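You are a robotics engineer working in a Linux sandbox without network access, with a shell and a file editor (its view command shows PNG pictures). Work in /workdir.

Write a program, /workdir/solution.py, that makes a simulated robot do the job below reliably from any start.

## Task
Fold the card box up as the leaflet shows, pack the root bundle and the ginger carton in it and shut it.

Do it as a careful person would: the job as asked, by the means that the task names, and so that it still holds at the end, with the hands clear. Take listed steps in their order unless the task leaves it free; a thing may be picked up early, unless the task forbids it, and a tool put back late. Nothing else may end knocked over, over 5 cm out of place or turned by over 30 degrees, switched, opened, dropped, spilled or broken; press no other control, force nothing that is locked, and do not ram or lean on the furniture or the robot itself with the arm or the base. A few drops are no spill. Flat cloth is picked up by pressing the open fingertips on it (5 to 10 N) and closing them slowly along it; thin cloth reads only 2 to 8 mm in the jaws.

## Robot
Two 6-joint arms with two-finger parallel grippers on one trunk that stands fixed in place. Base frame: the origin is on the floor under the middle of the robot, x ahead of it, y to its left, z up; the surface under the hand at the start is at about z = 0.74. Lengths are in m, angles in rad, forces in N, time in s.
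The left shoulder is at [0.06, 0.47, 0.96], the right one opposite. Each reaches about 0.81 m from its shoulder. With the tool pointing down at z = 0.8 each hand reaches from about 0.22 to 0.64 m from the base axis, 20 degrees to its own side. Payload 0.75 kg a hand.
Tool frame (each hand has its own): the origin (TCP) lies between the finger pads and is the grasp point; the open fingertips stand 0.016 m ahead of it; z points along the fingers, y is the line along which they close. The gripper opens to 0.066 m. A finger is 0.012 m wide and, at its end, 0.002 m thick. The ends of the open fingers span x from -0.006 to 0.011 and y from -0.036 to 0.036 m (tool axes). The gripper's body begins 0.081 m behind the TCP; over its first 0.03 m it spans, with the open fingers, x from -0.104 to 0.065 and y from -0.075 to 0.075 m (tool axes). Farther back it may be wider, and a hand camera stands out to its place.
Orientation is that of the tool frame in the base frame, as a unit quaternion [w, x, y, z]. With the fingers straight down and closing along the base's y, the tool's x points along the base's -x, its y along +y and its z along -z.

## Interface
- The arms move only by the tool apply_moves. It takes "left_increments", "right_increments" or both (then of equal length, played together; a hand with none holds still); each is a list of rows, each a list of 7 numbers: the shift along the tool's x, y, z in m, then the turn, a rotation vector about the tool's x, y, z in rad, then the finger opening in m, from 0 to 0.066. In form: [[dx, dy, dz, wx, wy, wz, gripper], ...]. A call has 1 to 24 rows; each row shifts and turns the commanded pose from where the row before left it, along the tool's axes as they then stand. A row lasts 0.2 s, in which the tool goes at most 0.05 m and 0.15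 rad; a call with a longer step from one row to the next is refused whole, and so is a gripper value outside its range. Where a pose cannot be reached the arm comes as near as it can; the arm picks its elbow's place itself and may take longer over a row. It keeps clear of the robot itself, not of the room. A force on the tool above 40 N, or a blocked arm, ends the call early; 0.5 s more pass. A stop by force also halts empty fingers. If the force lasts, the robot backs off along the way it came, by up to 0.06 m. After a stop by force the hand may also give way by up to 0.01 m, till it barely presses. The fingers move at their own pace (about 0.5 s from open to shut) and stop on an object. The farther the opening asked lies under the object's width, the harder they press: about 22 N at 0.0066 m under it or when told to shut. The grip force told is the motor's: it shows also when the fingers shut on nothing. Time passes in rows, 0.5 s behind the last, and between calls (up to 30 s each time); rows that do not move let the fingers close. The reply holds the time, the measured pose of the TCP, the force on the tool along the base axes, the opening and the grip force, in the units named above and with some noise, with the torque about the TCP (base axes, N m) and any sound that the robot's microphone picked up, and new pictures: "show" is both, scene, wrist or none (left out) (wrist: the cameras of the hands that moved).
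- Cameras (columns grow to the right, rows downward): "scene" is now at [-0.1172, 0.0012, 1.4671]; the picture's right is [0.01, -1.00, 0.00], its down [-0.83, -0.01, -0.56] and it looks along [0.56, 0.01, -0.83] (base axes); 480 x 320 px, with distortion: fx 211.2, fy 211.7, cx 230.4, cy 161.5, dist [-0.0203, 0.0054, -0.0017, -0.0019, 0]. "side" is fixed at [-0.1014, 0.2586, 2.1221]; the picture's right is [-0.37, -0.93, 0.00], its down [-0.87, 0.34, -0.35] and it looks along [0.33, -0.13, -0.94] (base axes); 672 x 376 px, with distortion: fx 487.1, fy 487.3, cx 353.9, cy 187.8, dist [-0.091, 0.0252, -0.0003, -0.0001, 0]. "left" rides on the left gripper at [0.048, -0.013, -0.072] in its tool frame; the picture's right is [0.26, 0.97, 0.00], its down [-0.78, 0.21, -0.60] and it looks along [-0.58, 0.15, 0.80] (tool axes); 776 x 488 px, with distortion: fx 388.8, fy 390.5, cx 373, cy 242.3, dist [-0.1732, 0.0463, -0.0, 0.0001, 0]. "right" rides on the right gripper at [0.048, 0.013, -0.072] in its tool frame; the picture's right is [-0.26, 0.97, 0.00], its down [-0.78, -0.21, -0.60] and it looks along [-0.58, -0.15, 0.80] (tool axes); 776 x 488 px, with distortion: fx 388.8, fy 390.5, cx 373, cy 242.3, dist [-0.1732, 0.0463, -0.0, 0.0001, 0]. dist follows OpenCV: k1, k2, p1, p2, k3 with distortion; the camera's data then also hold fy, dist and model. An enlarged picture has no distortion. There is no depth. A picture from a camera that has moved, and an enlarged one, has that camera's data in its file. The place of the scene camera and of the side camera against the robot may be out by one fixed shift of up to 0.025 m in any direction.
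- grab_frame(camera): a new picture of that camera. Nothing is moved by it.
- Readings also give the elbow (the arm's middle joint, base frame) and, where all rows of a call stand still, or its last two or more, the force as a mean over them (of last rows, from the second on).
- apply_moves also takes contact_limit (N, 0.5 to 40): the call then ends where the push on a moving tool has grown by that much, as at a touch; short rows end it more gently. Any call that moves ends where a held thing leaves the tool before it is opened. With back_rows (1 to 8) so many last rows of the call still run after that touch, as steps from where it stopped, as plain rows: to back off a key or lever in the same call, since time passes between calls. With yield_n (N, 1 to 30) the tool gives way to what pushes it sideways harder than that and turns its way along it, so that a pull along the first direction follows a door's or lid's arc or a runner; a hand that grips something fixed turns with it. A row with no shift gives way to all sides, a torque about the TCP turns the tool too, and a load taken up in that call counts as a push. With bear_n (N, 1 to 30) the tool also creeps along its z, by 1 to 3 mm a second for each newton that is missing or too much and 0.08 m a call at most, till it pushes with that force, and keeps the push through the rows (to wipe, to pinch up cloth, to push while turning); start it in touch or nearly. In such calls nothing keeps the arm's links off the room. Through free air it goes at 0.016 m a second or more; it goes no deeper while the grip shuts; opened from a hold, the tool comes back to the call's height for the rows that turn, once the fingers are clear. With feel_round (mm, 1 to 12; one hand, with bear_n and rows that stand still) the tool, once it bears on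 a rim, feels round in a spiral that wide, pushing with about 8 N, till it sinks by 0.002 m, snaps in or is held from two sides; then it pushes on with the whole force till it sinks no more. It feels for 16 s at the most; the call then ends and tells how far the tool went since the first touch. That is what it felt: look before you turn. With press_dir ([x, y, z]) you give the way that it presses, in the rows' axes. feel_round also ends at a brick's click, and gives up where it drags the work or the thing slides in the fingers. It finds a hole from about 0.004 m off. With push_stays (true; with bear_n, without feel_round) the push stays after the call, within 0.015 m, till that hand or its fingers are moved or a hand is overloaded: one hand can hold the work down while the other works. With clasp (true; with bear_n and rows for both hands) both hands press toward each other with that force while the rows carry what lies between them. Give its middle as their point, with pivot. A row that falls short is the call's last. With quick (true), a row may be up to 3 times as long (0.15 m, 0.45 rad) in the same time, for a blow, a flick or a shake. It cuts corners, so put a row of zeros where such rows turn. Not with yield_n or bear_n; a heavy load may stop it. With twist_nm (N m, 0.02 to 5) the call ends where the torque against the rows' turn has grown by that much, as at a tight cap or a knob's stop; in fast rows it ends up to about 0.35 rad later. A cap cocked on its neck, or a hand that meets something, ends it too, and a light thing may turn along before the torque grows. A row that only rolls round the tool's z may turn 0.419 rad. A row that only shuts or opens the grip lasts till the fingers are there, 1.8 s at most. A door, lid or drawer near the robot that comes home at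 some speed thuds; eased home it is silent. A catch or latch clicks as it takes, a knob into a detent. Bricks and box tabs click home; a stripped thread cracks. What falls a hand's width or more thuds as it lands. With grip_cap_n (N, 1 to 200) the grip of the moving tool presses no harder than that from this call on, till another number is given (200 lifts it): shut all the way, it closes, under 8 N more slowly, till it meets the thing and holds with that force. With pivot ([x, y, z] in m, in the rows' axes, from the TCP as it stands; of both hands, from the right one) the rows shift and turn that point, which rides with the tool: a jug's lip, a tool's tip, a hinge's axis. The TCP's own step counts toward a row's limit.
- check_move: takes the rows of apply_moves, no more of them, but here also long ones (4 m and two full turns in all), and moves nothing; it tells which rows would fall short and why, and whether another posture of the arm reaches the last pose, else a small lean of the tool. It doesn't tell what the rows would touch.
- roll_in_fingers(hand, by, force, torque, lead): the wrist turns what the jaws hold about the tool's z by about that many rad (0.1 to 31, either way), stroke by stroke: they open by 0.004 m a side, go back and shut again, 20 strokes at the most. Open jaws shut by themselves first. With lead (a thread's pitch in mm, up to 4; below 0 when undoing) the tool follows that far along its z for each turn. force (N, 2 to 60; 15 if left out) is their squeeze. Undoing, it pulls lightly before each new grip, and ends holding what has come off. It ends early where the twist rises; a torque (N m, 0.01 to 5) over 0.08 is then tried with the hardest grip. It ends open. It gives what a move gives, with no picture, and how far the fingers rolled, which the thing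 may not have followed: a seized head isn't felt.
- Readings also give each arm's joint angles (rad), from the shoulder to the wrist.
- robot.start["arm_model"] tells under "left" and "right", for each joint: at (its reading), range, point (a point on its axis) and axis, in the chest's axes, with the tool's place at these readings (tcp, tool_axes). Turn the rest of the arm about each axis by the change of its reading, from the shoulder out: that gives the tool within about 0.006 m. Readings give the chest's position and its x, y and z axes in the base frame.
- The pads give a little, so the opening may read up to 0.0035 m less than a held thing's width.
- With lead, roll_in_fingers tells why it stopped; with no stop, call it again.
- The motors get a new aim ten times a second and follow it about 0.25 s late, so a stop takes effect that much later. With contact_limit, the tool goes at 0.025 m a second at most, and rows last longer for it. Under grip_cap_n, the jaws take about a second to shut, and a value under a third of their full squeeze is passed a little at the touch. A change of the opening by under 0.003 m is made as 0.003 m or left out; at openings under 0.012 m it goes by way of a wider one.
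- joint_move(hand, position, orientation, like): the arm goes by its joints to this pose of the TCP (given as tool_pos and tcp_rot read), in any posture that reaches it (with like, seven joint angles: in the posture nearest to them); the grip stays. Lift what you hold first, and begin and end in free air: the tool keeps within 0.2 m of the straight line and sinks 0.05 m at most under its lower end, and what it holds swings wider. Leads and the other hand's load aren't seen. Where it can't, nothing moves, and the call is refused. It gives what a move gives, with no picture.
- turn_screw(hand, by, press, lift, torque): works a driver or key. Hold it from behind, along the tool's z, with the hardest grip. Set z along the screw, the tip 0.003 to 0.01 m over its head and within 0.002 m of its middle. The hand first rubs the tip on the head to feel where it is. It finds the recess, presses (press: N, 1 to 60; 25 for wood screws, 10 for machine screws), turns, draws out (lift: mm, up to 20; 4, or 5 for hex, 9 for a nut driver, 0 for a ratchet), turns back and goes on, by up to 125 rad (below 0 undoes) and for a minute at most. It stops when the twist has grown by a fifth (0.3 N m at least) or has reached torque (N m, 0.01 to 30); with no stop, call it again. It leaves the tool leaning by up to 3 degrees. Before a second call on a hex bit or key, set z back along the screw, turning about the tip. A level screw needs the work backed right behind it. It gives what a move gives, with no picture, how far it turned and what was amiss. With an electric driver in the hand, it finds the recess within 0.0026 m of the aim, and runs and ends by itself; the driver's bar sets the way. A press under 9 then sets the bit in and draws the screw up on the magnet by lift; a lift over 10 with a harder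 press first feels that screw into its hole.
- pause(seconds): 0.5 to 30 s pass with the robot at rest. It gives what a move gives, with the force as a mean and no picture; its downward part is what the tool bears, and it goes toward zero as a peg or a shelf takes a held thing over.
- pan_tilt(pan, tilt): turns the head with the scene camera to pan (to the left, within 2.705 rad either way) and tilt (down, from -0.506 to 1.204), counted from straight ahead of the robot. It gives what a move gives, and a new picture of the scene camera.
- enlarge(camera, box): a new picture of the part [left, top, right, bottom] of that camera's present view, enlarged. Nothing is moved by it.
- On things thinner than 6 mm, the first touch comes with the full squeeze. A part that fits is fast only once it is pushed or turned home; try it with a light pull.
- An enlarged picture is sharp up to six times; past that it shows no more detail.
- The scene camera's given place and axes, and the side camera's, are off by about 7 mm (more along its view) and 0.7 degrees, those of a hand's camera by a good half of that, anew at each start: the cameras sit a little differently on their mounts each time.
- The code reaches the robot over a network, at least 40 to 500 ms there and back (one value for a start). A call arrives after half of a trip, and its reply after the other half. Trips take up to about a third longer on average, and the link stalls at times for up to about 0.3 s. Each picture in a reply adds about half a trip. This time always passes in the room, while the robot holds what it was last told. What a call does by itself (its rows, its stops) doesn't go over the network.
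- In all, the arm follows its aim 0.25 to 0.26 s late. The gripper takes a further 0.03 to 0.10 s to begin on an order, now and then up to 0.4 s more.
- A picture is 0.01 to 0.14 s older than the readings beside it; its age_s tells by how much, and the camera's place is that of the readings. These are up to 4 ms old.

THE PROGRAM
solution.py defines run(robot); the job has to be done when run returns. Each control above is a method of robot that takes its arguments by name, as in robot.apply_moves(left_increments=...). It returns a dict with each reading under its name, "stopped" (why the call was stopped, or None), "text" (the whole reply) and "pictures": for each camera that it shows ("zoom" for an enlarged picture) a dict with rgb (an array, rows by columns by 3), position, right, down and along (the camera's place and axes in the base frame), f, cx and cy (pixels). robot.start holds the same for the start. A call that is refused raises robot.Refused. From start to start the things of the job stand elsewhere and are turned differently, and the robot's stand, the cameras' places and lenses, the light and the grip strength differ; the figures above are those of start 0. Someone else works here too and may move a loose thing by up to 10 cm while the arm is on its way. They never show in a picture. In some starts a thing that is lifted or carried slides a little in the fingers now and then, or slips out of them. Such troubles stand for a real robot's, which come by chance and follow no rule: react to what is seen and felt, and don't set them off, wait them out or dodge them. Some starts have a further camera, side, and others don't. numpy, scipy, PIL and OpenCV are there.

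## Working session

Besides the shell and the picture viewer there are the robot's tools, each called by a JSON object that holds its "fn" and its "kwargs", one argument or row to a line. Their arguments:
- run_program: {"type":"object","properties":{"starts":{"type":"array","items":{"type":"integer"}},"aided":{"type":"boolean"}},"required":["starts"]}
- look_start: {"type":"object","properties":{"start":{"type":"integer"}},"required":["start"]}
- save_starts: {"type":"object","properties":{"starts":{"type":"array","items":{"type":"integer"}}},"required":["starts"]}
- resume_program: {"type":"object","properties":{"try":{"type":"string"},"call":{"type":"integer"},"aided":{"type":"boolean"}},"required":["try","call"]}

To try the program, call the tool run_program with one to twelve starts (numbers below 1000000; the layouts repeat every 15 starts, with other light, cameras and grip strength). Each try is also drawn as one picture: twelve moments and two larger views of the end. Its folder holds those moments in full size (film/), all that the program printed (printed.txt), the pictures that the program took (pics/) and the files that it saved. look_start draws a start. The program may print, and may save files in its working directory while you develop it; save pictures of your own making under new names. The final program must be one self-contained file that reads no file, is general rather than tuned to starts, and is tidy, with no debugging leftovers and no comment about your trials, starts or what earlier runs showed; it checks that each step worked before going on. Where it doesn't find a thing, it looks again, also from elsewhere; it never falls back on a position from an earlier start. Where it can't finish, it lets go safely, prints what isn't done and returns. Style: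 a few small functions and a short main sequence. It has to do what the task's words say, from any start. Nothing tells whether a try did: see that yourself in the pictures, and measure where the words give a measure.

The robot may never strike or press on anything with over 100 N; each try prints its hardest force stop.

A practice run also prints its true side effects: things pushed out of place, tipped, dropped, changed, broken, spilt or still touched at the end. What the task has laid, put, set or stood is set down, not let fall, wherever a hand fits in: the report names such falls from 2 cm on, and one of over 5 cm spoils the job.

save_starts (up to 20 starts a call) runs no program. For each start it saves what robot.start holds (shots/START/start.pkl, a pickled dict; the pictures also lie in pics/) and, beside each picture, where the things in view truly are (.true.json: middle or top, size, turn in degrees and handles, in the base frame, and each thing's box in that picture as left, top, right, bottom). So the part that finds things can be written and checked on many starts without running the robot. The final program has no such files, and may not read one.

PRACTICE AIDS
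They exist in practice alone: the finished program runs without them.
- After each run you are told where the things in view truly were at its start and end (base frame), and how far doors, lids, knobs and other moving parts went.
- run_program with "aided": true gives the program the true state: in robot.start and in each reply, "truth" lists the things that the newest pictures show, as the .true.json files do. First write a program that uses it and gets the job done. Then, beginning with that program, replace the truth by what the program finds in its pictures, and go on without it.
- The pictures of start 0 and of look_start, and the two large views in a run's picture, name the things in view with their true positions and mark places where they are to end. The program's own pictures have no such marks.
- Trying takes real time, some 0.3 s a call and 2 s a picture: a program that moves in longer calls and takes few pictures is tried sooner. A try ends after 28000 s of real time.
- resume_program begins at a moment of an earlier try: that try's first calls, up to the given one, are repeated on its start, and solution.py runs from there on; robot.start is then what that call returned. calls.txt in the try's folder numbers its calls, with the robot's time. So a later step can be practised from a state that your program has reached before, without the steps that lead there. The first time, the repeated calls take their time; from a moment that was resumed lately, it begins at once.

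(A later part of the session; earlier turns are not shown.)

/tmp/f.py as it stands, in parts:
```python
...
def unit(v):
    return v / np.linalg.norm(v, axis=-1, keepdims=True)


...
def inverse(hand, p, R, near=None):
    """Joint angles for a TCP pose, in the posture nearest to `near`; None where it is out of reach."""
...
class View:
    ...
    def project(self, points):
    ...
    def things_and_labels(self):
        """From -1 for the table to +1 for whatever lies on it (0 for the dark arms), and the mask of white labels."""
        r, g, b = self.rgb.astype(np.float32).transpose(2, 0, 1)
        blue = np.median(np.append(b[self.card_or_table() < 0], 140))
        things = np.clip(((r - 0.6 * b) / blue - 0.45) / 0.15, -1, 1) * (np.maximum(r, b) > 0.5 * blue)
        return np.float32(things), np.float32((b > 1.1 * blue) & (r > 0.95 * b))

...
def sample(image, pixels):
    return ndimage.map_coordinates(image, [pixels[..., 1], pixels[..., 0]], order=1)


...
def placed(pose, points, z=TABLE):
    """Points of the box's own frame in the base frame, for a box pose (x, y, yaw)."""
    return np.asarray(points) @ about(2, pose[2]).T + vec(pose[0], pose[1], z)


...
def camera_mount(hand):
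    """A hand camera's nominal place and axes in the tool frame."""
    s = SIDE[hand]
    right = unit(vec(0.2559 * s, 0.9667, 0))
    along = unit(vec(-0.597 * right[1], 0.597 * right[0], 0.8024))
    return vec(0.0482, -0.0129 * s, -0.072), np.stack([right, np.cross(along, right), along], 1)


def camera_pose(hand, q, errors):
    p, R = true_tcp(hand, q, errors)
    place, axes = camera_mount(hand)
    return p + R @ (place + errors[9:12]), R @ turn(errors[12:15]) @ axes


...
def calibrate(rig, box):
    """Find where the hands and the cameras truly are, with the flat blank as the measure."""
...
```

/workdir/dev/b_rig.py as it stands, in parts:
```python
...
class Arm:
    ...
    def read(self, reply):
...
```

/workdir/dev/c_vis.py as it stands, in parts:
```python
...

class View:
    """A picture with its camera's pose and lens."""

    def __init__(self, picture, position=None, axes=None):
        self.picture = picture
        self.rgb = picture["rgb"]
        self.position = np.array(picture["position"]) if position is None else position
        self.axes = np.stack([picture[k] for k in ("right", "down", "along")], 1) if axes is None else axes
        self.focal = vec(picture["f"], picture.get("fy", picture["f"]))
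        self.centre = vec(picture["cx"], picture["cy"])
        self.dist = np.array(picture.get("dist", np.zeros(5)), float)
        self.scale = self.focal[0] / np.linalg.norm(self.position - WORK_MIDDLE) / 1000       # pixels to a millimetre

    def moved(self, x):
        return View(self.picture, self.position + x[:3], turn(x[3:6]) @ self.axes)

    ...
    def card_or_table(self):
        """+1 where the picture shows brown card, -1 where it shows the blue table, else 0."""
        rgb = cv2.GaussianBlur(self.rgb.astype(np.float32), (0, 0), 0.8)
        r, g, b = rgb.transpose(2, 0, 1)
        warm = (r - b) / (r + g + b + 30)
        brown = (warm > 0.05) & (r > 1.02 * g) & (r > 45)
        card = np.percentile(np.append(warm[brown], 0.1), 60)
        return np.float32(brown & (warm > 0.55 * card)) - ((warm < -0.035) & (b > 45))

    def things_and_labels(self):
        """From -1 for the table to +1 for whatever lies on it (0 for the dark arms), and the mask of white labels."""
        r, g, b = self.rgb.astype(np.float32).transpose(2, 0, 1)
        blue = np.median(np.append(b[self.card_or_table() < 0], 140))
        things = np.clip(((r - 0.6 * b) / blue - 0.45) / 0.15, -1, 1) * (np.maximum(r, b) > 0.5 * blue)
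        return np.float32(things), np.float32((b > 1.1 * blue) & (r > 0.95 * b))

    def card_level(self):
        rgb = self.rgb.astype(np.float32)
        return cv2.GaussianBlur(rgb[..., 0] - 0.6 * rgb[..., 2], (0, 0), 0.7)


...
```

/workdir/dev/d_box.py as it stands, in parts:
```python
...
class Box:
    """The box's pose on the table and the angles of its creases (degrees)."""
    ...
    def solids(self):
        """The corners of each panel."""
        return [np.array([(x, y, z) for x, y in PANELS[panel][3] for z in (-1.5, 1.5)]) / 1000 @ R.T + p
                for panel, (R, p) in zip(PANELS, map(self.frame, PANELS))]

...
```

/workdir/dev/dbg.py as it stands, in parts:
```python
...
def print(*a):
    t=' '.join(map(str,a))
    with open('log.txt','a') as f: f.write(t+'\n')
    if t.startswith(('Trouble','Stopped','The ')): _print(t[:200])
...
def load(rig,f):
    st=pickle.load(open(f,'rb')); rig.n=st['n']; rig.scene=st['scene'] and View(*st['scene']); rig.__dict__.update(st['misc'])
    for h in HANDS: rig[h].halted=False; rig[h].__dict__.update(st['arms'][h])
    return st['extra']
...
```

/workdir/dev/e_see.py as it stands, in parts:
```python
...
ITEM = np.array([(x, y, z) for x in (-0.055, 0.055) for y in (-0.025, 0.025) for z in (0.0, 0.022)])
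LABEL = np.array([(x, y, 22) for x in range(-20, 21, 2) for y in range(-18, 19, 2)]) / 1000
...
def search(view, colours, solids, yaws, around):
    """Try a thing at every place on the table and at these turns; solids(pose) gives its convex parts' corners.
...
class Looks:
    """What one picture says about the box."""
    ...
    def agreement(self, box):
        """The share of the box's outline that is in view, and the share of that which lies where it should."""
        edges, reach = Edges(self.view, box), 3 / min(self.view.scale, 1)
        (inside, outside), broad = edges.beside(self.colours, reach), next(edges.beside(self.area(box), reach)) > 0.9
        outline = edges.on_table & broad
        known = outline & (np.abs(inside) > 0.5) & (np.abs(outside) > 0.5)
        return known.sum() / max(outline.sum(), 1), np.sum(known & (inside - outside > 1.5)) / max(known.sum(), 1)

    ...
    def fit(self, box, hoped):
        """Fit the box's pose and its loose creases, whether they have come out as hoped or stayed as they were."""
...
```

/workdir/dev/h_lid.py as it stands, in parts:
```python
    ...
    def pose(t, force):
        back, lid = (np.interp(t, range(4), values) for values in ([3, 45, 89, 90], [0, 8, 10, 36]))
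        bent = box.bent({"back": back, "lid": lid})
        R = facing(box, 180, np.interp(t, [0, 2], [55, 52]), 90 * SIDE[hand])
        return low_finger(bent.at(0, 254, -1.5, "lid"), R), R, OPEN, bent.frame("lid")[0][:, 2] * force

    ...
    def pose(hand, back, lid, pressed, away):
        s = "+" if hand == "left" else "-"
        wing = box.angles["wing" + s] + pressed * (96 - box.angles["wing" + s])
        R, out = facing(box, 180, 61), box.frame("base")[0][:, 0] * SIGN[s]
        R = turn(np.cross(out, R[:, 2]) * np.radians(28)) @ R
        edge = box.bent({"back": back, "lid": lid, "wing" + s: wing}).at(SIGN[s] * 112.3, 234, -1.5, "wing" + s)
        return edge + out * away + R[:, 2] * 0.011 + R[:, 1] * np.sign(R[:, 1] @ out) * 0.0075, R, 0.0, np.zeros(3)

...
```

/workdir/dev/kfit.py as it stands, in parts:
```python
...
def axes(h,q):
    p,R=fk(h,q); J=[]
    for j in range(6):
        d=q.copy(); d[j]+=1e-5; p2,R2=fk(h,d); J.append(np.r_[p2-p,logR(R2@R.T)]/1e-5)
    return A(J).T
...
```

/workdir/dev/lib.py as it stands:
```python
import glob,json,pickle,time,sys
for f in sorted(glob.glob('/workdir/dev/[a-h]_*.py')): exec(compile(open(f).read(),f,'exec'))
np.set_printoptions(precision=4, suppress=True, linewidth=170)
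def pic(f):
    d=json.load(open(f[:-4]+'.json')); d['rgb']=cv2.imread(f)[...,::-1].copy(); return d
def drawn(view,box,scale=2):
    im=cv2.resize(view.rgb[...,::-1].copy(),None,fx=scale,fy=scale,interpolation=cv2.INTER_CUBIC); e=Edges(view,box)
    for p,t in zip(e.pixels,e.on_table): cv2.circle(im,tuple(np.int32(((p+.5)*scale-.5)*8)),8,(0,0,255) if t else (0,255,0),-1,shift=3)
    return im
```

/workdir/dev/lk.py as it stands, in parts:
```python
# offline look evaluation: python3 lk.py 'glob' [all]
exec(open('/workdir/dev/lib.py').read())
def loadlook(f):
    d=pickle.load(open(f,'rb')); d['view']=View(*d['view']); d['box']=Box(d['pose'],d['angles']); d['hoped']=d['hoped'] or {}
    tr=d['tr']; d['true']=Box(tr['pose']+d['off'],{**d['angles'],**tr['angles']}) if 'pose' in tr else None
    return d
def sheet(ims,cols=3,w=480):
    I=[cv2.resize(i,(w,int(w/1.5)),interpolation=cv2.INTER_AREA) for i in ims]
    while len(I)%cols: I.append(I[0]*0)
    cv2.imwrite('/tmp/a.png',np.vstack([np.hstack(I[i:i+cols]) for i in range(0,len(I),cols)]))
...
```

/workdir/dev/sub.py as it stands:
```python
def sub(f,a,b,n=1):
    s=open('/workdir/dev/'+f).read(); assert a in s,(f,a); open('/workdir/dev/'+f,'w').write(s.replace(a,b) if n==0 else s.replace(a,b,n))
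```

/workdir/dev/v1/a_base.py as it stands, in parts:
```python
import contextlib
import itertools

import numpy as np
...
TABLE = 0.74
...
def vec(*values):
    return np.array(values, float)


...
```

```bash
cd /workdir; cat /tmp/o1.txt | grep -v "'flap': (10" | cut -c1-200 | tail -8; head -24 runs/057_start120/log.txt | cut -c1-160; echo; head -9 runs/057_start126/log.txt | cut -c1-160; echo; grep -B5 -A3 STOPPED runs/057_start119/log.txt | head -24 | cut -c1-160; python3 - <<'E'
import sys; sys.argv=['x']
exec(open('/workdir/dev/lk.py').read())
fs=sorted(glob.glob('/workdir/runs/057_start120/look*.pk'))
D=[loadlook(f) for f in fs]; i=[k for k,d in enumerate(D) if d['who']=='confirm'][-1]
ims=[]
for d in D[i-1:i+1]:
    L=Looks(d['view']); f=L.fit(d['box'],{}); print(d['who'],d['box'].pose,f.pose,d['true'].pose,L.agreement(f)); ims.append(drawn(d['view'],f))
p=sorted(glob.glob('/workdir/runs/057_start126/pics/*_right.png'))[-1]; ims.append(cv2.imread(p)); print(p)
sheet(ims,3,600)
E
```

```text
053_start117 423 confirm [ 0.1 -0.2 -0.1] [0.76 0.79] [] {'lid': (17, 7)}
053_start117 429 survey [0.2 0.2 0. ] [0.8  0.73] ['back'] {'back': (45, 50), 'back ear-': (90, 76)}
053_start117 431 confirm [ 0.4 -0.3 -0.2] [0.78 0.72] [] {'back ear-': (90, 76)}
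053_start117 435 bring [ 0.2 -1.2 -0.5] [0.63 1.  ] [] {'back ear-': (90, 75)}
053_start117 440 survey [ 0.4 -0.7 -0.5] [0.78 0.98] [] {'back ear-': (90, 74)}
053_start117 445 confirm [ 0.4 -0.8 -0.5] [0.71 0.98] [] {'back ear-': (90, 74)}
053_start117 466 survey [ 0.  -1.1 -0.1] [0.87 0.99] ['lid'] {'lid': (92, 85)}
351 mean [0.2094 0.2528 0.0388] sd [0.7988 0.7698 0.4073] max [2.5545 2.2928 1.2395] agree min [0.4141 0.7148] s/look 0.65
blank [ 0.34  -0.06  -0.576] 0.31 1.00 #5  
calibration 8 [0.6 0.7 0.7 0.4 1.6 1.  0.8 0.8 1.1 0.5 0.9 1.  1.1 0.6 0.9 0.6] #41  
OFF [-3.3245 -2.8958  0.    ] -0.5810720449135329
CHECKPOINT calibrate call 42
  t None
item [0.418  0.3372 2.5274] seen [array([0.4173, 0.3343, 2.5165])] #45  
item w 0.049 z 0.008 #48  
item w 0.049 z 0.022 #49  
item down #50 l err [1.2 0.6 2.6] F [2. 1. 6.] w 48.5 
item [ 0.3753 -0.3307 -2.5931] seen [array([ 0.3719, -0.3274, -2.6252])] #58  
item w 0.049 z 0.009 #61  
item w 0.049 z 0.023 #62  
item down #63 r err [0.4 0.3 1.2] F [ 1. -0.  6.] w 48.9 
CHECKPOINT clear_table call 68
  t None
LOOK #79 confirm BAD [ 0.33  -0.116 -0.89 ] None 
Trouble: the box is no longer where it was
LOOK #87 confirm BAD [ 0.33  -0.116 -0.89 ] None 
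Trouble: the box is no longer where it was
LOOK #95 confirm BAD [ 0.33  -0.116 -0.89 ] None 
Trouble: the box is no longer where it was
LOOK #112 confirm BAD [ 0.327 -0.13  -0.995] None 
Trouble: the box is no longer where it was
LOOK #120 confirm BAD [ 0.327 -0.13  -0.995] None 

blank [ 0.332  0.084 -2.618] 0.71 1.00 #5  
calibration 8 [0.6 1.2 1.  0.7 1.4 0.9 0.8 1.1 0.5 0.8 1.4 0.6 0.8 0.7 0.5 0.6] #41  
OFF [-2.4906  1.2124  0.    ] 0.28488647463905
CHECKPOINT calibrate call 42
  t None
item [ 0.4648 -0.281   2.8875] seen [] #45  
Trouble: the item is no longer where it was
item [ 0.4651 -0.281   2.889 ] seen [] #52  
Trouble: the item is no longer where it was

CHECKPOINT back_wall call 372
  t None
pinched #377 l err [-0.4  0.1  0.7] F [-3.  5.  9.] w 1.8 bw=46 lbe=90 lid=18
carried #379 l err [-0.7  2.8  0.8] F [16. 13.  7.] w 1.8 
item [ 0.3442 -0.4903  2.2512] seen [array([ 0.3439, -0.4892,  2.2604])] #388  
   STOPPED 390 stopped in row 6 (right hand): the force on the tool passed its limit at 51 N (the readings are from after the stop); the commanded pose is now t
Trouble: stopped in row 6 (right hand): the force on the tool passed its limit at 51 N (the readings are from after the stop); the commanded pose is now the mea
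INBOX #398 [0.352 0.   ] 90.0 root b [491.  16.  10.] 33 ginger [-533.   41.    9.] -51
labels {'left': np.float32(0.0), 'right': np.float32(0.0)} #399  
survey [ 0.3268 -0.13   -0.9957] [ 0.3267 -0.13   -0.9961] [ 0.3267 -0.1299 -0.9948] (np.float64(0.42916666666666664), np.float64(0.970873786407767))
confirm [ 0.3267 -0.13   -0.9961] [ 0.3266 -0.1301 -0.9957] [ 0.3267 -0.1299 -0.9948] (np.float64(0.6375), np.float64(0.5032679738562091))
/workdir/runs/057_start126/pics/104_right.png
```

View /tmp/a.png

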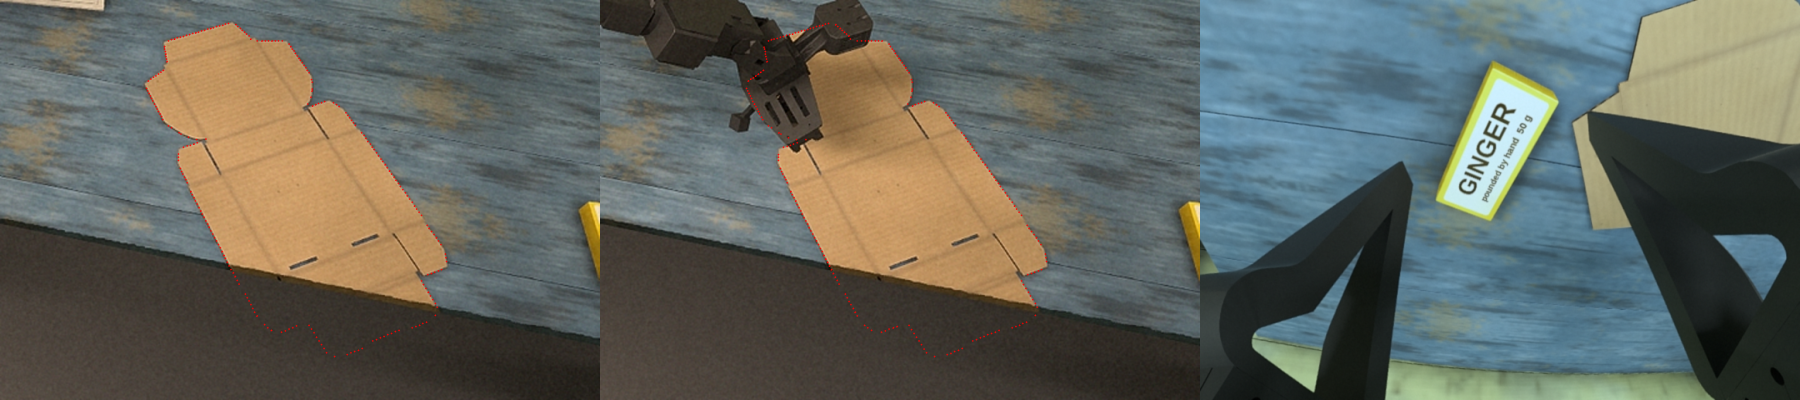

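{"fn": "save_starts", "kwargs": {
  "starts": [2000,2001,2002,2003,2004,2005,2006,2007,2008,2009,2010,2011,2012,2013,2014,2015,2016,2017,2018,2019]
}}

```text
shots/2000: start.pkl, pics/000_scene.true.json, pics/000_right.true.json, pics/000_left.true.json, pics/000_side.true.json
shots/2001: start.pkl, pics/000_scene.true.json, pics/000_right.true.json, pics/000_left.true.json, pics/000_side.true.json
shots/2002: start.pkl, pics/000_scene.true.json, pics/000_right.true.json, pics/000_left.true.json, pics/000_side.true.json
shots/2003: start.pkl, pics/000_scene.true.json, pics/000_right.true.json, pics/000_left.true.json, pics/000_side.true.json
shots/2004: start.pkl, pics/000_scene.true.json, pics/000_right.true.json, pics/000_left.true.json, pics/000_side.true.json
shots/2005: start.pkl, pics/000_scene.true.json, pics/000_right.true.json, pics/000_left.true.json, pics/000_side.true.json
shots/2006: start.pkl, pics/000_scene.true.json, pics/000_right.true.json, pics/000_left.true.json, pics/000_side.true.json
shots/2007: start.pkl, pics/000_scene.true.json, pics/000_right.true.json, pics/000_left.true.json, pics/000_side.true.json
shots/2008: start.pkl, pics/000_scene.true.json, pics/000_right.true.json, pics/000_left.true.json, pics/000_side.true.json
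shots/2009: start.pkl, pics/000_scene.true.json, pics/000_right.true.json, pics/000_left.true.json, pics/000_side.true.json
shots/2010: start.pkl, pics/000_scene.true.json, pics/000_right.true.json, pics/000_left.true.json, pics/000_side.true.json
shots/2011: start.pkl, pics/000_scene.true.json, pics/000_right.true.json, pics/000_left.true.json, pics/000_side.true.json
shots/2012: start.pkl, pics/000_scene.true.json, pics/000_right.true.json, pics/000_left.true.json, pics/000_side.true.json
shots/2013: start.pkl, pics/000_scene.true.json, pics/000_right.true.json, pics/000_left.true.json, pics/000_side.true.json
shots/2014: start.pkl, pics/000_scene.true.json, pics/000_right.true.json, pics/000_left.true.json, pics/000_side.true.json
shots/2015: start.pkl, pics/000_scene.true.json, pics/000_right.true.json, pics/000_left.true.json, pics/000_side.true.json
shots/2016: start.pkl, pics/000_scene.true.json, pics/000_right.true.json, pics/000_left.true.json, pics/000_side.true.json
shots/2017: start.pkl, pics/000_scene.true.json, pics/000_right.true.json, pics/000_left.true.json, pics/000_side.true.json
shots/2018: start.pkl, pics/000_scene.true.json, pics/000_right.true.json, pics/000_left.true.json, pics/000_side.true.json
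shots/2019: start.pkl, pics/000_scene.true.json, pics/000_right.true.json, pics/000_left.true.json, pics/000_side.true.json
```

```bash
cd /workdir; ls shots | wc -l; ls shots/2000 shots/2000/pics; python3 -c "
import json;d=json.load(open('/workdir/shots/2000/pics/000_left.true.json'));print(str(d)[:700])"
```

```text
50
shots/2000:
pics
start.pkl

shots/2000/pics:
000_left.json
000_left.png
000_left.true.json
000_right.json
000_right.png
000_right.true.json
000_scene.json
000_scene.png
000_scene.true.json
000_side.json
000_side.png
000_side.true.json
{'time_s': 0.0, 'things': [{'name': 'card box', 'centre': [0.347, 0.075, 0.741], 'size': [0.153, 0.153, 0.003], 'yaw': -6.0, 'tilt': 0, 'foot_top_z': [0.74, 0.743], 'box': [88, -32, 253, 68]}, {'name': 'root bundle', 'centre': [0.424, 0.53, 0.751], 'size': [0.11, 0.05, 0.022], 'yaw': -148.0, 'tilt': 0, 'foot_top_z': [0.74, 0.761], 'box': [575, 77, 632, 184]}, {'name': 'card box inside', 'top': [0.348, 0.076, 0.743], 'size': [0.126, 0.116], 'yaw': -6.0}, {'name': 'ginger carton', 'centre': [0.361, -0.216, 0.75], 'size': [0.11, 0.05, 0.021], 'yaw': -127.0, 'tilt': 0, 'foot_top_z': [0.74, 0.761]}, {'name': 'card box lid', 'centre': [0.367, 0.27, 0.741], 'moves': 'turns', 'axis': [1.0, -0.1, 0.0
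```

{"fn": "save_starts", "kwargs": {
  "starts": [2020,2021,2022,2023,2024,2025,2026,2027,2028,2029,2030,2031,2032,2033,2034,2035,2036,2037,2038,2039]
}}

```text
shots/2020: start.pkl, pics/000_scene.true.json, pics/000_right.true.json, pics/000_left.true.json, pics/000_side.true.json
shots/2021: start.pkl, pics/000_scene.true.json, pics/000_right.true.json, pics/000_left.true.json, pics/000_side.true.json
shots/2022: start.pkl, pics/000_scene.true.json, pics/000_right.true.json, pics/000_left.true.json, pics/000_side.true.json
shots/2023: start.pkl, pics/000_scene.true.json, pics/000_right.true.json, pics/000_left.true.json, pics/000_side.true.json
shots/2024: start.pkl, pics/000_scene.true.json, pics/000_right.true.json, pics/000_left.true.json, pics/000_side.true.json
shots/2025: start.pkl, pics/000_scene.true.json, pics/000_right.true.json, pics/000_left.true.json, pics/000_side.true.json
shots/2026: start.pkl, pics/000_scene.true.json, pics/000_right.true.json, pics/000_left.true.json, pics/000_side.true.json
shots/2027: start.pkl, pics/000_scene.true.json, pics/000_right.true.json, pics/000_left.true.json, pics/000_side.true.json
shots/2028: start.pkl, pics/000_scene.true.json, pics/000_right.true.json, pics/000_left.true.json, pics/000_side.true.json
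shots/2029: start.pkl, pics/000_scene.true.json, pics/000_right.true.json, pics/000_left.true.json, pics/000_side.true.json
shots/2030: start.pkl, pics/000_scene.true.json, pics/000_right.true.json, pics/000_left.true.json, pics/000_side.true.json
shots/2031: start.pkl, pics/000_scene.true.json, pics/000_right.true.json, pics/000_left.true.json, pics/000_side.true.json
shots/2032: start.pkl, pics/000_scene.true.json, pics/000_right.true.json, pics/000_left.true.json, pics/000_side.true.json
shots/2033: start.pkl, pics/000_scene.true.json, pics/000_right.true.json, pics/000_left.true.json, pics/000_side.true.json
shots/2034: start.pkl, pics/000_scene.true.json, pics/000_right.true.json, pics/000_left.true.json, pics/000_side.true.json
shots/2035: start.pkl, pics/000_scene.true.json, pics/000_right.true.json, pics/000_left.true.json, pics/000_side.true.json
shots/2036: start.pkl, pics/000_scene.true.json, pics/000_right.true.json, pics/000_left.true.json, pics/000_side.true.json
shots/2037: start.pkl, pics/000_scene.true.json, pics/000_right.true.json, pics/000_left.true.json, pics/000_side.true.json
shots/2038: start.pkl, pics/000_scene.true.json, pics/000_right.true.json, pics/000_left.true.json, pics/000_side.true.json
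shots/2039: start.pkl, pics/000_scene.true.json, pics/000_right.true.json, pics/000_left.true.json, pics/000_side.true.json
```

{"fn": "save_starts", "kwargs": {
  "starts": [2040,2041,2042,2043,2044,2045,2046,2047,2048,2049,2050,2051,2052,2053,2054,2055,2056,2057,2058,2059]
}}

```text
shots/2040: start.pkl, pics/000_scene.true.json, pics/000_right.true.json, pics/000_left.true.json, pics/000_side.true.json
shots/2041: start.pkl, pics/000_scene.true.json, pics/000_right.true.json, pics/000_left.true.json, pics/000_side.true.json
shots/2042: start.pkl, pics/000_scene.true.json, pics/000_right.true.json, pics/000_left.true.json, pics/000_side.true.json
shots/2043: start.pkl, pics/000_scene.true.json, pics/000_right.true.json, pics/000_left.true.json, pics/000_side.true.json
shots/2044: start.pkl, pics/000_scene.true.json, pics/000_right.true.json, pics/000_left.true.json, pics/000_side.true.json
shots/2045: start.pkl, pics/000_scene.true.json, pics/000_right.true.json, pics/000_left.true.json, pics/000_side.true.json
shots/2046: start.pkl, pics/000_scene.true.json, pics/000_right.true.json, pics/000_left.true.json, pics/000_side.true.json
shots/2047: start.pkl, pics/000_scene.true.json, pics/000_right.true.json, pics/000_left.true.json, pics/000_side.true.json
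shots/2048: start.pkl, pics/000_scene.true.json, pics/000_right.true.json, pics/000_left.true.json, pics/000_side.true.json
shots/2049: start.pkl, pics/000_scene.true.json, pics/000_right.true.json, pics/000_left.true.json, pics/000_side.true.json
shots/2050: start.pkl, pics/000_scene.true.json, pics/000_right.true.json, pics/000_left.true.json, pics/000_side.true.json
shots/2051: start.pkl, pics/000_scene.true.json, pics/000_right.true.json, pics/000_left.true.json, pics/000_side.true.json
shots/2052: start.pkl, pics/000_scene.true.json, pics/000_right.true.json, pics/000_left.true.json, pics/000_side.true.json
shots/2053: start.pkl, pics/000_scene.true.json, pics/000_right.true.json, pics/000_left.true.json, pics/000_side.true.json
shots/2054: start.pkl, pics/000_scene.true.json, pics/000_right.true.json, pics/000_left.true.json, pics/000_side.true.json
shots/2055: start.pkl, pics/000_scene.true.json, pics/000_right.true.json, pics/000_left.true.json, pics/000_side.true.json
shots/2056: start.pkl, pics/000_scene.true.json, pics/000_right.true.json, pics/000_left.true.json, pics/000_side.true.json
shots/2057: start.pkl, pics/000_scene.true.json, pics/000_right.true.json, pics/000_left.true.json, pics/000_side.true.json
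shots/2058: start.pkl, pics/000_scene.true.json, pics/000_right.true.json, pics/000_left.true.json, pics/000_side.true.json
shots/2059: start.pkl, pics/000_scene.true.json, pics/000_right.true.json, pics/000_left.true.json, pics/000_side.true.json
```

```bash
cd /workdir; cat > /tmp/t.py <<'E'
exec(open('/workdir/dev/lib.py').read())
def table_colour(rgb):
    c=cv2.blur(rgb,(5,5))[::4,::4].reshape(-1,3).astype(float)
    c=c[c[:,2]>0.6*np.percentile(c[:,2],80)]
    cold=np.log((c[:,2]+1)/(c[:,0]+1))
    return np.median(c[cold>np.percentile(cold,92)-0.2],0)
fs=sorted(glob.glob('shots/*/pics/000_scene.png'))+[f for r in ('052','053','057') for f in sorted(glob.glob('runs/%s_*/pics/000_scene.png'%r))]
for cam in ('scene','left','right'):
    T=np.array([table_colour(pic(f.replace('scene',cam))['rgb']) for f in fs])
    L=np.c_[np.log(T[:,0]/T[:,1]),np.log(T[:,2]/T[:,1]),T[:,1]]
    print(cam,len(fs),'median',np.median(T,0),'r/g b/g g: pct',np.percentile(L,[0,5,50,95,100],axis=0).T.round(2).tolist())
    if cam=='scene':
        o=np.argsort(L[:,1]-L[:,0]); pick=[fs[i] for i in (o[0],o[1],o[-1],o[-2],L[:,2].argmin(),L[:,2].argmax())]; print(pick)
for run,cams in (('057_start120',('scene','zoom')),('057_start126',('right','left')),('057_start124',('scene','zoom','left'))):
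    for cam in cams:
        T=np.array([table_colour(pic(f)['rgb']) for f in sorted(glob.glob('runs/%s/pics/*_%s.png'%(run,cam)))])
        L=np.c_[np.log(T[:,0]/T[:,1]),np.log(T[:,2]/T[:,1]),T[:,1]]
        print(run,cam,len(T),np.percentile(L,[0,50,100],axis=0).T.round(2).tolist())
I=[cv2.imread(f) for f in pick]; cv2.imwrite('/tmp/a.png',np.vstack([np.hstack(I[:3]),np.hstack(I[3:])]))
E
python3 /tmp/t.py
```

```text
scene 126 median [100.  121.5 137. ] r/g b/g g: pct [[-0.32, -0.26, -0.2, -0.16, -0.09], [0.02, 0.06, 0.11, 0.17, 0.18], [84.0, 102.25, 121.5, 145.0, 155.0]]
['runs/057_start120/pics/000_scene.png', 'shots/1018/pics/000_scene.png', 'shots/2/pics/000_scene.png', 'shots/2008/pics/000_scene.png', 'runs/052_start109/pics/000_scene.png', 'shots/2012/pics/000_scene.png']
left 126 median [102. 125. 140.] r/g b/g g: pct [[-0.3, -0.26, -0.21, -0.14, -0.09], [0.01, 0.05, 0.1, 0.18, 0.2], [93.0, 106.25, 125.0, 146.38, 157.0]]
right 126 median [ 97.5 123.5 136.5] r/g b/g g: pct [[-0.34, -0.28, -0.22, -0.14, -0.11], [0.0, 0.05, 0.11, 0.16, 0.2], [87.0, 98.25, 123.5, 149.75, 174.0]]
057_start120 scene 6 [[-0.11, -0.11, -0.09], [0.01, 0.01, 0.02], [113.0, 115.0, 115.0]]
057_start120 zoom 42 [[-0.11, -0.11, -0.1], [0.01, 0.02, 0.02], [104.0, 107.0, 111.0]]
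057_start126 right 16 [[-0.36, -0.34, -0.33], [0.14, 0.15, 0.16], [120.0, 129.5, 141.0]]
057_start126 left 9 [[-0.09, -0.09, -0.08], [0.0, 0.01, 0.02], [123.0, 135.0, 145.0]]
057_start124 scene 8 [[-0.21, -0.2, -0.19], [0.14, 0.15, 0.15], [114.0, 114.0, 119.0]]
057_start124 zoom 61 [[-0.22, -0.21, -0.19], [0.15, 0.16, 0.17], [98.0, 107.0, 110.0]]
057_start124 left 13 [[-0.23, -0.22, -0.21], [0.18, 0.19, 0.19], [100.0, 116.0, 123.0]]
```

View /tmp/a.png

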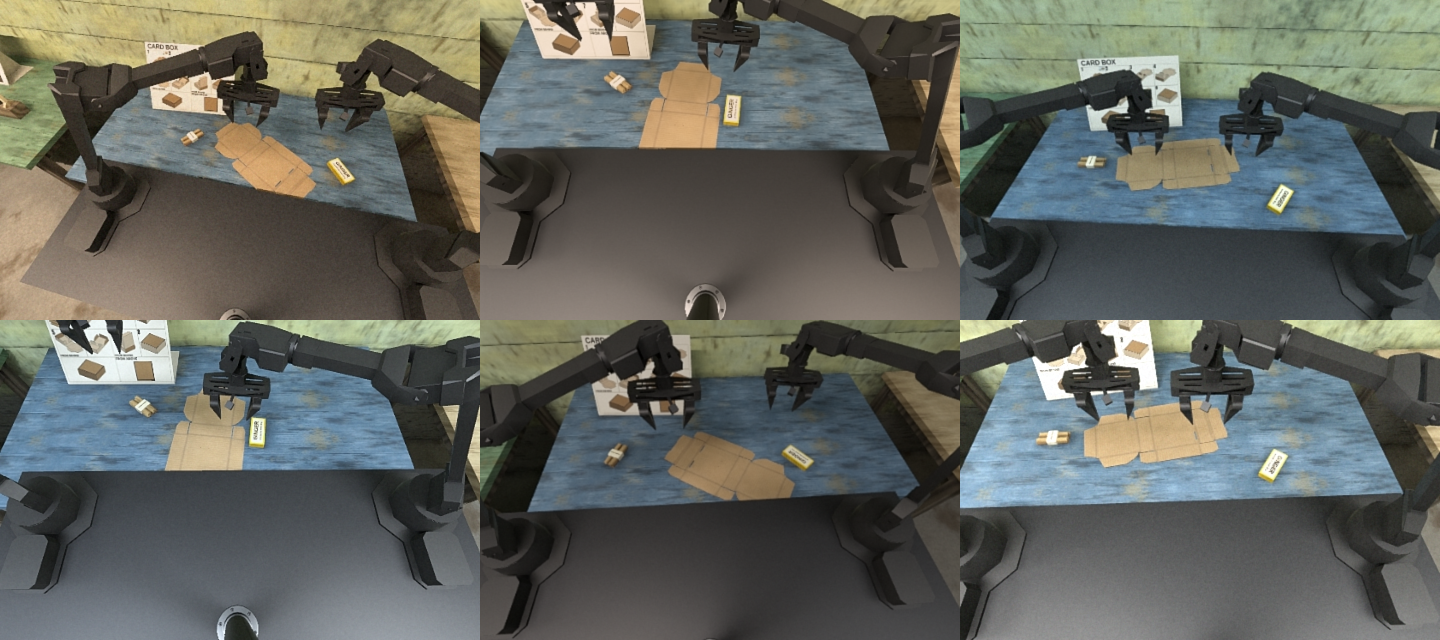

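```bash
cd /workdir/dev; mkdir -p old; cp [a-h]_*.py old/; sed -n 1,30p a_base.py; python3 - <<'E'
from sub import sub
sub('a_base.py','import contextlib\n','import contextlib\nimport functools\n')
sub('c_vis.py','''class View:
''','''TABLE_COLOUR = vec(100, 122, 137)


class View:
''')
sub('c_vis.py','''        self.rgb = picture["rgb"]
''','')
sub('c_vis.py','''    def moved(self, x):
''','''    @functools.cached_property
    def rgb(self):
        """The picture without its colour cast and at a set brightness, going by the blue table in it."""
        colours = cv2.blur(self.picture["rgb"], (5, 5))[::4, ::4].reshape(-1, 3) + 1.0
        colours = colours[colours[:, 2] >= 0.6 * np.percentile(colours[:, 2], 80)]
        cold = np.log(colours[:, 2] / colours[:, 0])
        gain = TABLE_COLOUR / np.median(colours[cold > np.percentile(cold, 93) - 0.2], 0)
        return np.float32(self.picture["rgb"] * np.clip(gain / gain[1], 0.82, 1.22) * np.clip(gain[1], 0.6, 1.7))

    def moved(self, x):
''')
sub('c_vis.py','''        rgb = cv2.GaussianBlur(self.rgb.astype(np.float32), (0, 0), 0.8)
        r, g, b = rgb.transpose(2, 0, 1)
''','''        r, g, b = cv2.GaussianBlur(self.rgb, (0, 0), 0.8).transpose(2, 0, 1)
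''')
sub('c_vis.py','''        r, g, b = self.rgb.astype(np.float32).transpose(2, 0, 1)
        blue = np.median(np.append(b[self.card_or_table() < 0], 140))
        things = np.clip(((r - 0.6 * b) / blue - 0.45) / 0.15, -1, 1) * (np.maximum(r, b) > 0.5 * blue)
        return np.float32(things), np.float32((b > 1.1 * blue) & (r > 0.95 * b))
''','''        r, _, b = self.rgb.transpose(2, 0, 1) / TABLE_COLOUR[2]
        things = np.clip((r - 0.6 * b - 0.45) / 0.15, -1, 1) * (np.maximum(r, b) > 0.5)
        return np.float32(things), np.float32((b > 1.1) & (r > 0.95 * b))
''')
sub('c_vis.py','''        rgb = self.rgb.astype(np.float32)
        return cv2.GaussianBlur(rgb[..., 0] - 0.6 * rgb[..., 2], (0, 0), 0.7)
''','''        return cv2.GaussianBlur(self.rgb[..., 0] - 0.6 * self.rgb[..., 2], (0, 0), 0.7)
''')
sub('lib.py',"view.rgb[...,::-1].copy()","np.uint8(np.clip(view.rgb[...,::-1],0,255))")
E
cat > /tmp/t.py <<'E'
exec(open('/workdir/dev/lib.py').read())
worst=[]
for run in sorted(glob.glob('/workdir/runs/05[237]_*')):
    for cams in (('scene','zoom'),('left',),('right',)):
        fs=[f for f in sorted(glob.glob(run+'/pics/*.png')) if f[:-4].split('_')[-1] in cams]
        G=[]
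        for f in fs:
            v=View(pic(f)); G.append(v.rgb.mean((0,1))/v.picture['rgb'].mean((0,1)))
        G=np.log(G); G=np.c_[G[:,0]-G[:,1],G[:,2]-G[:,1],G[:,1]]; D=G-np.median(G,0)
        worst+=[(np.abs(d[:2]).max(),d[2],f) for d,f in zip(D,fs)]
print(len(worst)); 
for w in sorted(worst)[-4:]: print('cast',np.round(w[:2],3),w[2][-34:])
for w in sorted(worst,key=lambda w:-abs(w[1]))[:4]: print('bright',np.round(w[:2],3),w[2][-34:])
E
python3 /tmp/t.py
```

```text
import contextlib
import itertools

import numpy as np
import cv2
from scipy import ndimage
from scipy.optimize import least_squares
from scipy.spatial.transform import Rotation

HANDS = ("left", "right")
SIDE = {"left": 1.0, "right": -1.0}
TABLE = 0.74
CARD = 0.003
UP = np.array([0.0, 0.0, 1.0])


class Failed(Exception):
    """A step of the job could not be completed."""


class Slipped(Failed):
    """The robot felt a held thing give way between the fingers."""


# ---------------------------------------------------------------- geometry

def vec(*values):
    return np.array(values, float)


2995
cast [ 0.026 -0.027] ns/057_start128/pics/042_right.png
cast [ 0.028 -0.207] ns/053_start112/pics/445_scene.png
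cast [0.031 0.177] ns/057_start128/pics/420_right.png
cast [0.036 0.167] ns/053_start116/pics/447_right.png
bright [0.021 0.25 ] ns/053_start112/pics/434_right.png
bright [ 0.01  -0.239] ns/052_start100/pics/000_scene.png
bright [ 0.01  -0.239] ns/052_start100/pics/004_scene.png
bright [ 0.01  -0.239] ns/052_start100/pics/052_scene.png
```

```bash
cd /workdir/dev; cat > reg_items.py <<'E'
exec(open('/workdir/dev/lib.py').read())
import os
def cands(view,box,around):
    colours, labels = view.things_and_labels()
    for solid in box.solids(): cv2.fillConvexPoly(colours, cv2.convexHull(np.int32(view.project(solid))), -0.2)
    scores, poses = search(view, colours, lambda pose: [placed(pose, ITEM)], np.radians(np.arange(0, 180, 4)), around)
    out=[]
    while scores.max()>0.3:
        s=scores.max(); pose=poses[scores.argmax()]; scores[np.linalg.norm(poses[:, :2] - pose[:2], axis=1) < 0.06] = 0
        out.append((pose,s,sample(labels, view.project(placed(pose, LABEL))).mean()))
    return out
def pct(x): return np.percentile(x,[0,2,10,50],axis=0).T.round(2).tolist()
if sys.argv[1]=='scene':   # first overview after the calibration, against the true start places of that layout
    R={'root bundle':[],'ginger carton':[]}; F=[]
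    for run in sorted(glob.glob('/workdir/runs/05[1237]_*')):
        n=int(run.split('start')[1])%15; T={t['name']:t for t in json.load(open('/workdir/shots/%d/pics/000_side.true.json'%n))['things']+json.load(open('/workdir/shots/%d/pics/000_scene.true.json'%n))['things']} if os.path.exists('/workdir/shots/%d/pics/000_side.true.json'%n) else {t['name']:t for t in json.load(open('/workdir/shots/%d/pics/000_scene.true.json'%n))['things']}
        v=View(pic(run+'/pics/004_scene.png')); b=Box(vec(*T['card box']['centre'][:2],np.radians(T['card box']['yaw'])))
        C=cands(v,b,vec(0.4,0))
        for k in R:
            if k not in T: continue
            m=[c for c in C if np.linalg.norm(c[0][:2]-T[k]['centre'][:2])<0.05]; C=[c for c in C if not any(c is x for x in m)]
            R[k].append(m[0][1:] if m else (0,0))
            if not m or m[0][1]<0.52 or m[0][2]<0.55: print('weak',run[-12:],k,np.round(R[k][-1],2))
        F+=[(round(c[1],2),round(float(c[2]),2),run[-12:],c[0].round(2).tolist()) for c in C if c[1]>0.38 and c[2]>0.25]
    for k in R: print(k,len(R[k]),pct(R[k]))
    print('false',sorted(F)[-6:])
if sys.argv[1]=='hand':    # pictures of the hands after the calibration in which an item is in the middle
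    R=[]
    for run in sorted(glob.glob('/workdir/runs/05[237]_*')):
        for f in sorted(glob.glob(run+'/pics/*_left.png')+glob.glob(run+'/pics/*_right.png')):
            if int(f.split('/')[-1][:3])<44: continue
            v=View(pic(f)); ray=v.axes@unit(vec(0,-0.15,1)); d=(TABLE+0.008-v.position[2])/ray[2]
            if not 0.2<d<0.262: continue
            p=v.position+ray*d; C=[c for c in cands(v,Box(vec(2,2,0)),p) if np.linalg.norm(c[0][:2]-p[:2])<0.05]
            R.append(C[0][1:] if C else (0,0))
            if R[-1][0]<0.55 or R[-1][1]<0.55: print('weak',f[-32:],np.round(R[-1],2))
    print(len(R),pct(R))
E
(OMP_NUM_THREADS=1 python3 reg_items.py scene > /tmp/o1.txt 2>&1 &); OMP_NUM_THREADS=1 python3 reg_items.py hand > /tmp/o2.txt 2>&1; cat /tmp/o1.txt /tmp/o2.txt | cut -c1-500
```

```text
Traceback (most recent call last):
  File "/workdir/dev/reg_items.py", line 17, in <module>
    v=View(pic(run+'/pics/004_scene.png')); b=Box(vec(*T['card box']['centre'][:2],np.radians(T['card box']['yaw'])))
           ~~~^^^^^^^^^^^^^^^^^^^^^^^^^^^
  File "<string>", line 5, in pic
FileNotFoundError: [Errno 2] No such file or directory: '/workdir/runs/051_start20/pics/004_scene.json'
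weak /052_start100/pics/047_right.png [0 0]
weak /052_start101/pics/046_right.png [0 0]
weak /052_start101/pics/048_right.png [0 0]
weak s/052_start102/pics/068_left.png [0.6  0.32]
weak /052_start103/pics/047_right.png [0 0]
weak /052_start104/pics/046_right.png [0 0]
weak /052_start106/pics/047_right.png [0 0]
weak /052_start107/pics/046_right.png [0 0]
weak /052_start108/pics/048_right.png [0 0]
weak /052_start109/pics/045_right.png [0 0]
weak /052_start109/pics/048_right.png [0 0]
weak /052_start110/pics/048_right.png [0 0]
weak /052_start111/pics/048_right.png [0 0]
weak s/053_start102/pics/083_left.png [0.58 0.14]
weak s/053_start102/pics/447_left.png [0.59 0.18]
weak /053_start103/pics/048_right.png [0 0]
weak /053_start107/pics/046_right.png [0 0]
weak /053_start108/pics/048_right.png [0 0]
weak /053_start111/pics/048_right.png [0 0]
weak s/053_start113/pics/064_left.png [0.62 0.13]
weak s/053_start113/pics/440_left.png [0.59 0.15]
weak /053_start115/pics/047_right.png [0 0]
weak /053_start116/pics/045_right.png [0 0]
weak /053_start116/pics/047_right.png [0 0]
weak /057_start118/pics/045_right.png [0 0]
weak /057_start118/pics/048_right.png [0 0]
weak /057_start118/pics/070_right.png [0.53 0.63]
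weak /057_start118/pics/418_right.png [0.7  0.27]
weak s/057_start120/pics/055_left.png [0.65 0.22]
weak /057_start120/pics/071_right.png [0.62 0.17]
weak /057_start121/pics/048_right.png [0 0]
weak /057_start122/pics/046_right.png [0 0]
weak /057_start123/pics/045_right.png [0 0]
weak /057_start124/pics/045_right.png [0 0]
weak /057_start125/pics/048_right.png [0 0]
weak /057_start126/pics/048_right.png [0 0]
171 [[0.0, 0.0, 0.0, 0.68], [0.0, 0.0, 0.0, 0.73]]
```

```bash
cd /workdir/dev; python3 - <<'E'
s=open('reg_items.py').read()
s=s.replace("v=View(pic(run+'/pics/004_scene.png'))","v=View(pic(sorted(glob.glob(run+'/pics/*_scene.png'))[2]))")
s=s.replace("for run in sorted(glob.glob('/workdir/runs/05[237]_*')):\n","for run in sorted(glob.glob('/workdir/runs/05[137]_*')):\n        if not os.path.exists(run+'/calibrate.pkl'): continue\n        st=pickle.load(open(run+'/calibrate.pkl','rb'))\n")
s=s.replace("<44: continue\n            v=View(pic(f));","<50: continue\n            v=calibrated(f,st);")
s=s.replace("def pct(","""def calibrated(f,st):
    hand=f[:-4].split('_')[-1]; view=View(pic(f)); place, axes = camera_mount(hand)
    R = Rotation.from_matrix(view.axes @ axes.T).as_matrix(); q = inverse(hand, view.position - R @ place, R, None)
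    return View(view.picture, *camera_pose(hand, q, st['arms'][hand]['errors'])) if q is not None else view
W=[]
def show(v,pose):
    im=np.uint8(np.clip(v.rgb[...,::-1],0,255)); m=im.copy(); m[v.things_and_labels()[1]>0]=(255,0,255)
    for p in v.project(placed(pose,ITEM)): cv2.circle(m,tuple(np.int32(p)),2,(0,0,255),-1)
    c=np.int32(v.project(placed(pose,np.zeros((1,3))))[0]); r=int(v.focal[0]/np.linalg.norm(v.position-vec(*pose[:2],TABLE))*0.075)
    W.append(np.vstack([cv2.resize(cv2.getRectSubPix(x,(2*r,2*r),tuple(map(float,c))),(200,200)) for x in (im,m)]))
def pct(""")
s=s.replace("print('weak',f[-32:],np.round(R[-1],2))","print('weak',f[-32:],np.round(R[-1],2)); C and show(v,C[0][0])")
s=s.replace("print('weak',run[-12:],k,np.round(R[k][-1],2))","print('weak',run[-12:],k,np.round(R[k][-1],2)); m and show(v,m[0][0])")
s+="if W: cv2.imwrite('/tmp/%s.png'%sys.argv[1],np.hstack(W[:8]))\n"
open('reg_items.py','w').write(s)
E
rm -f /tmp/scene.png /tmp/hand.png; (OMP_NUM_THREADS=1 python3 reg_items.py scene > /tmp/o1.txt 2>&1 &); OMP_NUM_THREADS=1 python3 reg_items.py hand > /tmp/o2.txt 2>&1; sleep 20; cat /tmp/o1.txt /tmp/o2.txt | cut -c1-500; python3 -c "
import cv2,numpy as np,os
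I=[cv2.imread(f) for f in ('/tmp/scene.png','/tmp/hand.png') if os.path.exists(f)]; w=max(i.shape[1] for i in I)
cv2.imwrite('/tmp/a.png',np.vstack([np.pad(i,((0,0),(0,w-i.shape[1]),(0,0))) for i in I]))"
```

```text
weak 052_start101 ginger carton [0.7  0.53]
root bundle 48 [[0.6, 0.61, 0.65, 0.67], [0.62, 0.62, 0.73, 0.82]]
ginger carton 48 [[0.65, 0.66, 0.7, 0.75], [0.53, 0.55, 0.58, 0.78]]
false [(np.float32(0.39), 0.96, '057_start123', [0.64, 0.3, 1.61]), (np.float32(0.39), 0.97, '053_start116', [0.53, 0.22, 1.61]), (np.float32(0.39), 1.0, '/051_start17', [0.69, 0.49, 0.49]), (np.float32(0.39), 1.0, '/051_start26', [0.57, 0.24, 1.61]), (np.float32(0.39), 1.0, '053_start117', [0.58, 0.31, 1.4]), (np.float32(0.4), 0.99, '057_start128', [0.69, 0.19, 1.61])]
weak s/051_start15/pics/447_right.png [0.76 0.25]
weak s/053_start102/pics/083_left.png [0.63 0.15]
weak s/053_start102/pics/447_left.png [0.62 0.2 ]
weak s/053_start113/pics/064_left.png [0.6  0.12]
weak s/053_start113/pics/440_left.png [0.6  0.14]
weak /057_start118/pics/418_right.png [0.73 0.28]
weak s/057_start120/pics/055_left.png [0.63 0.22]
weak /057_start120/pics/071_right.png [0.62 0.17]
144 [[0.57, 0.58, 0.61, 0.71], [0.12, 0.17, 0.7, 0.74]]
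```

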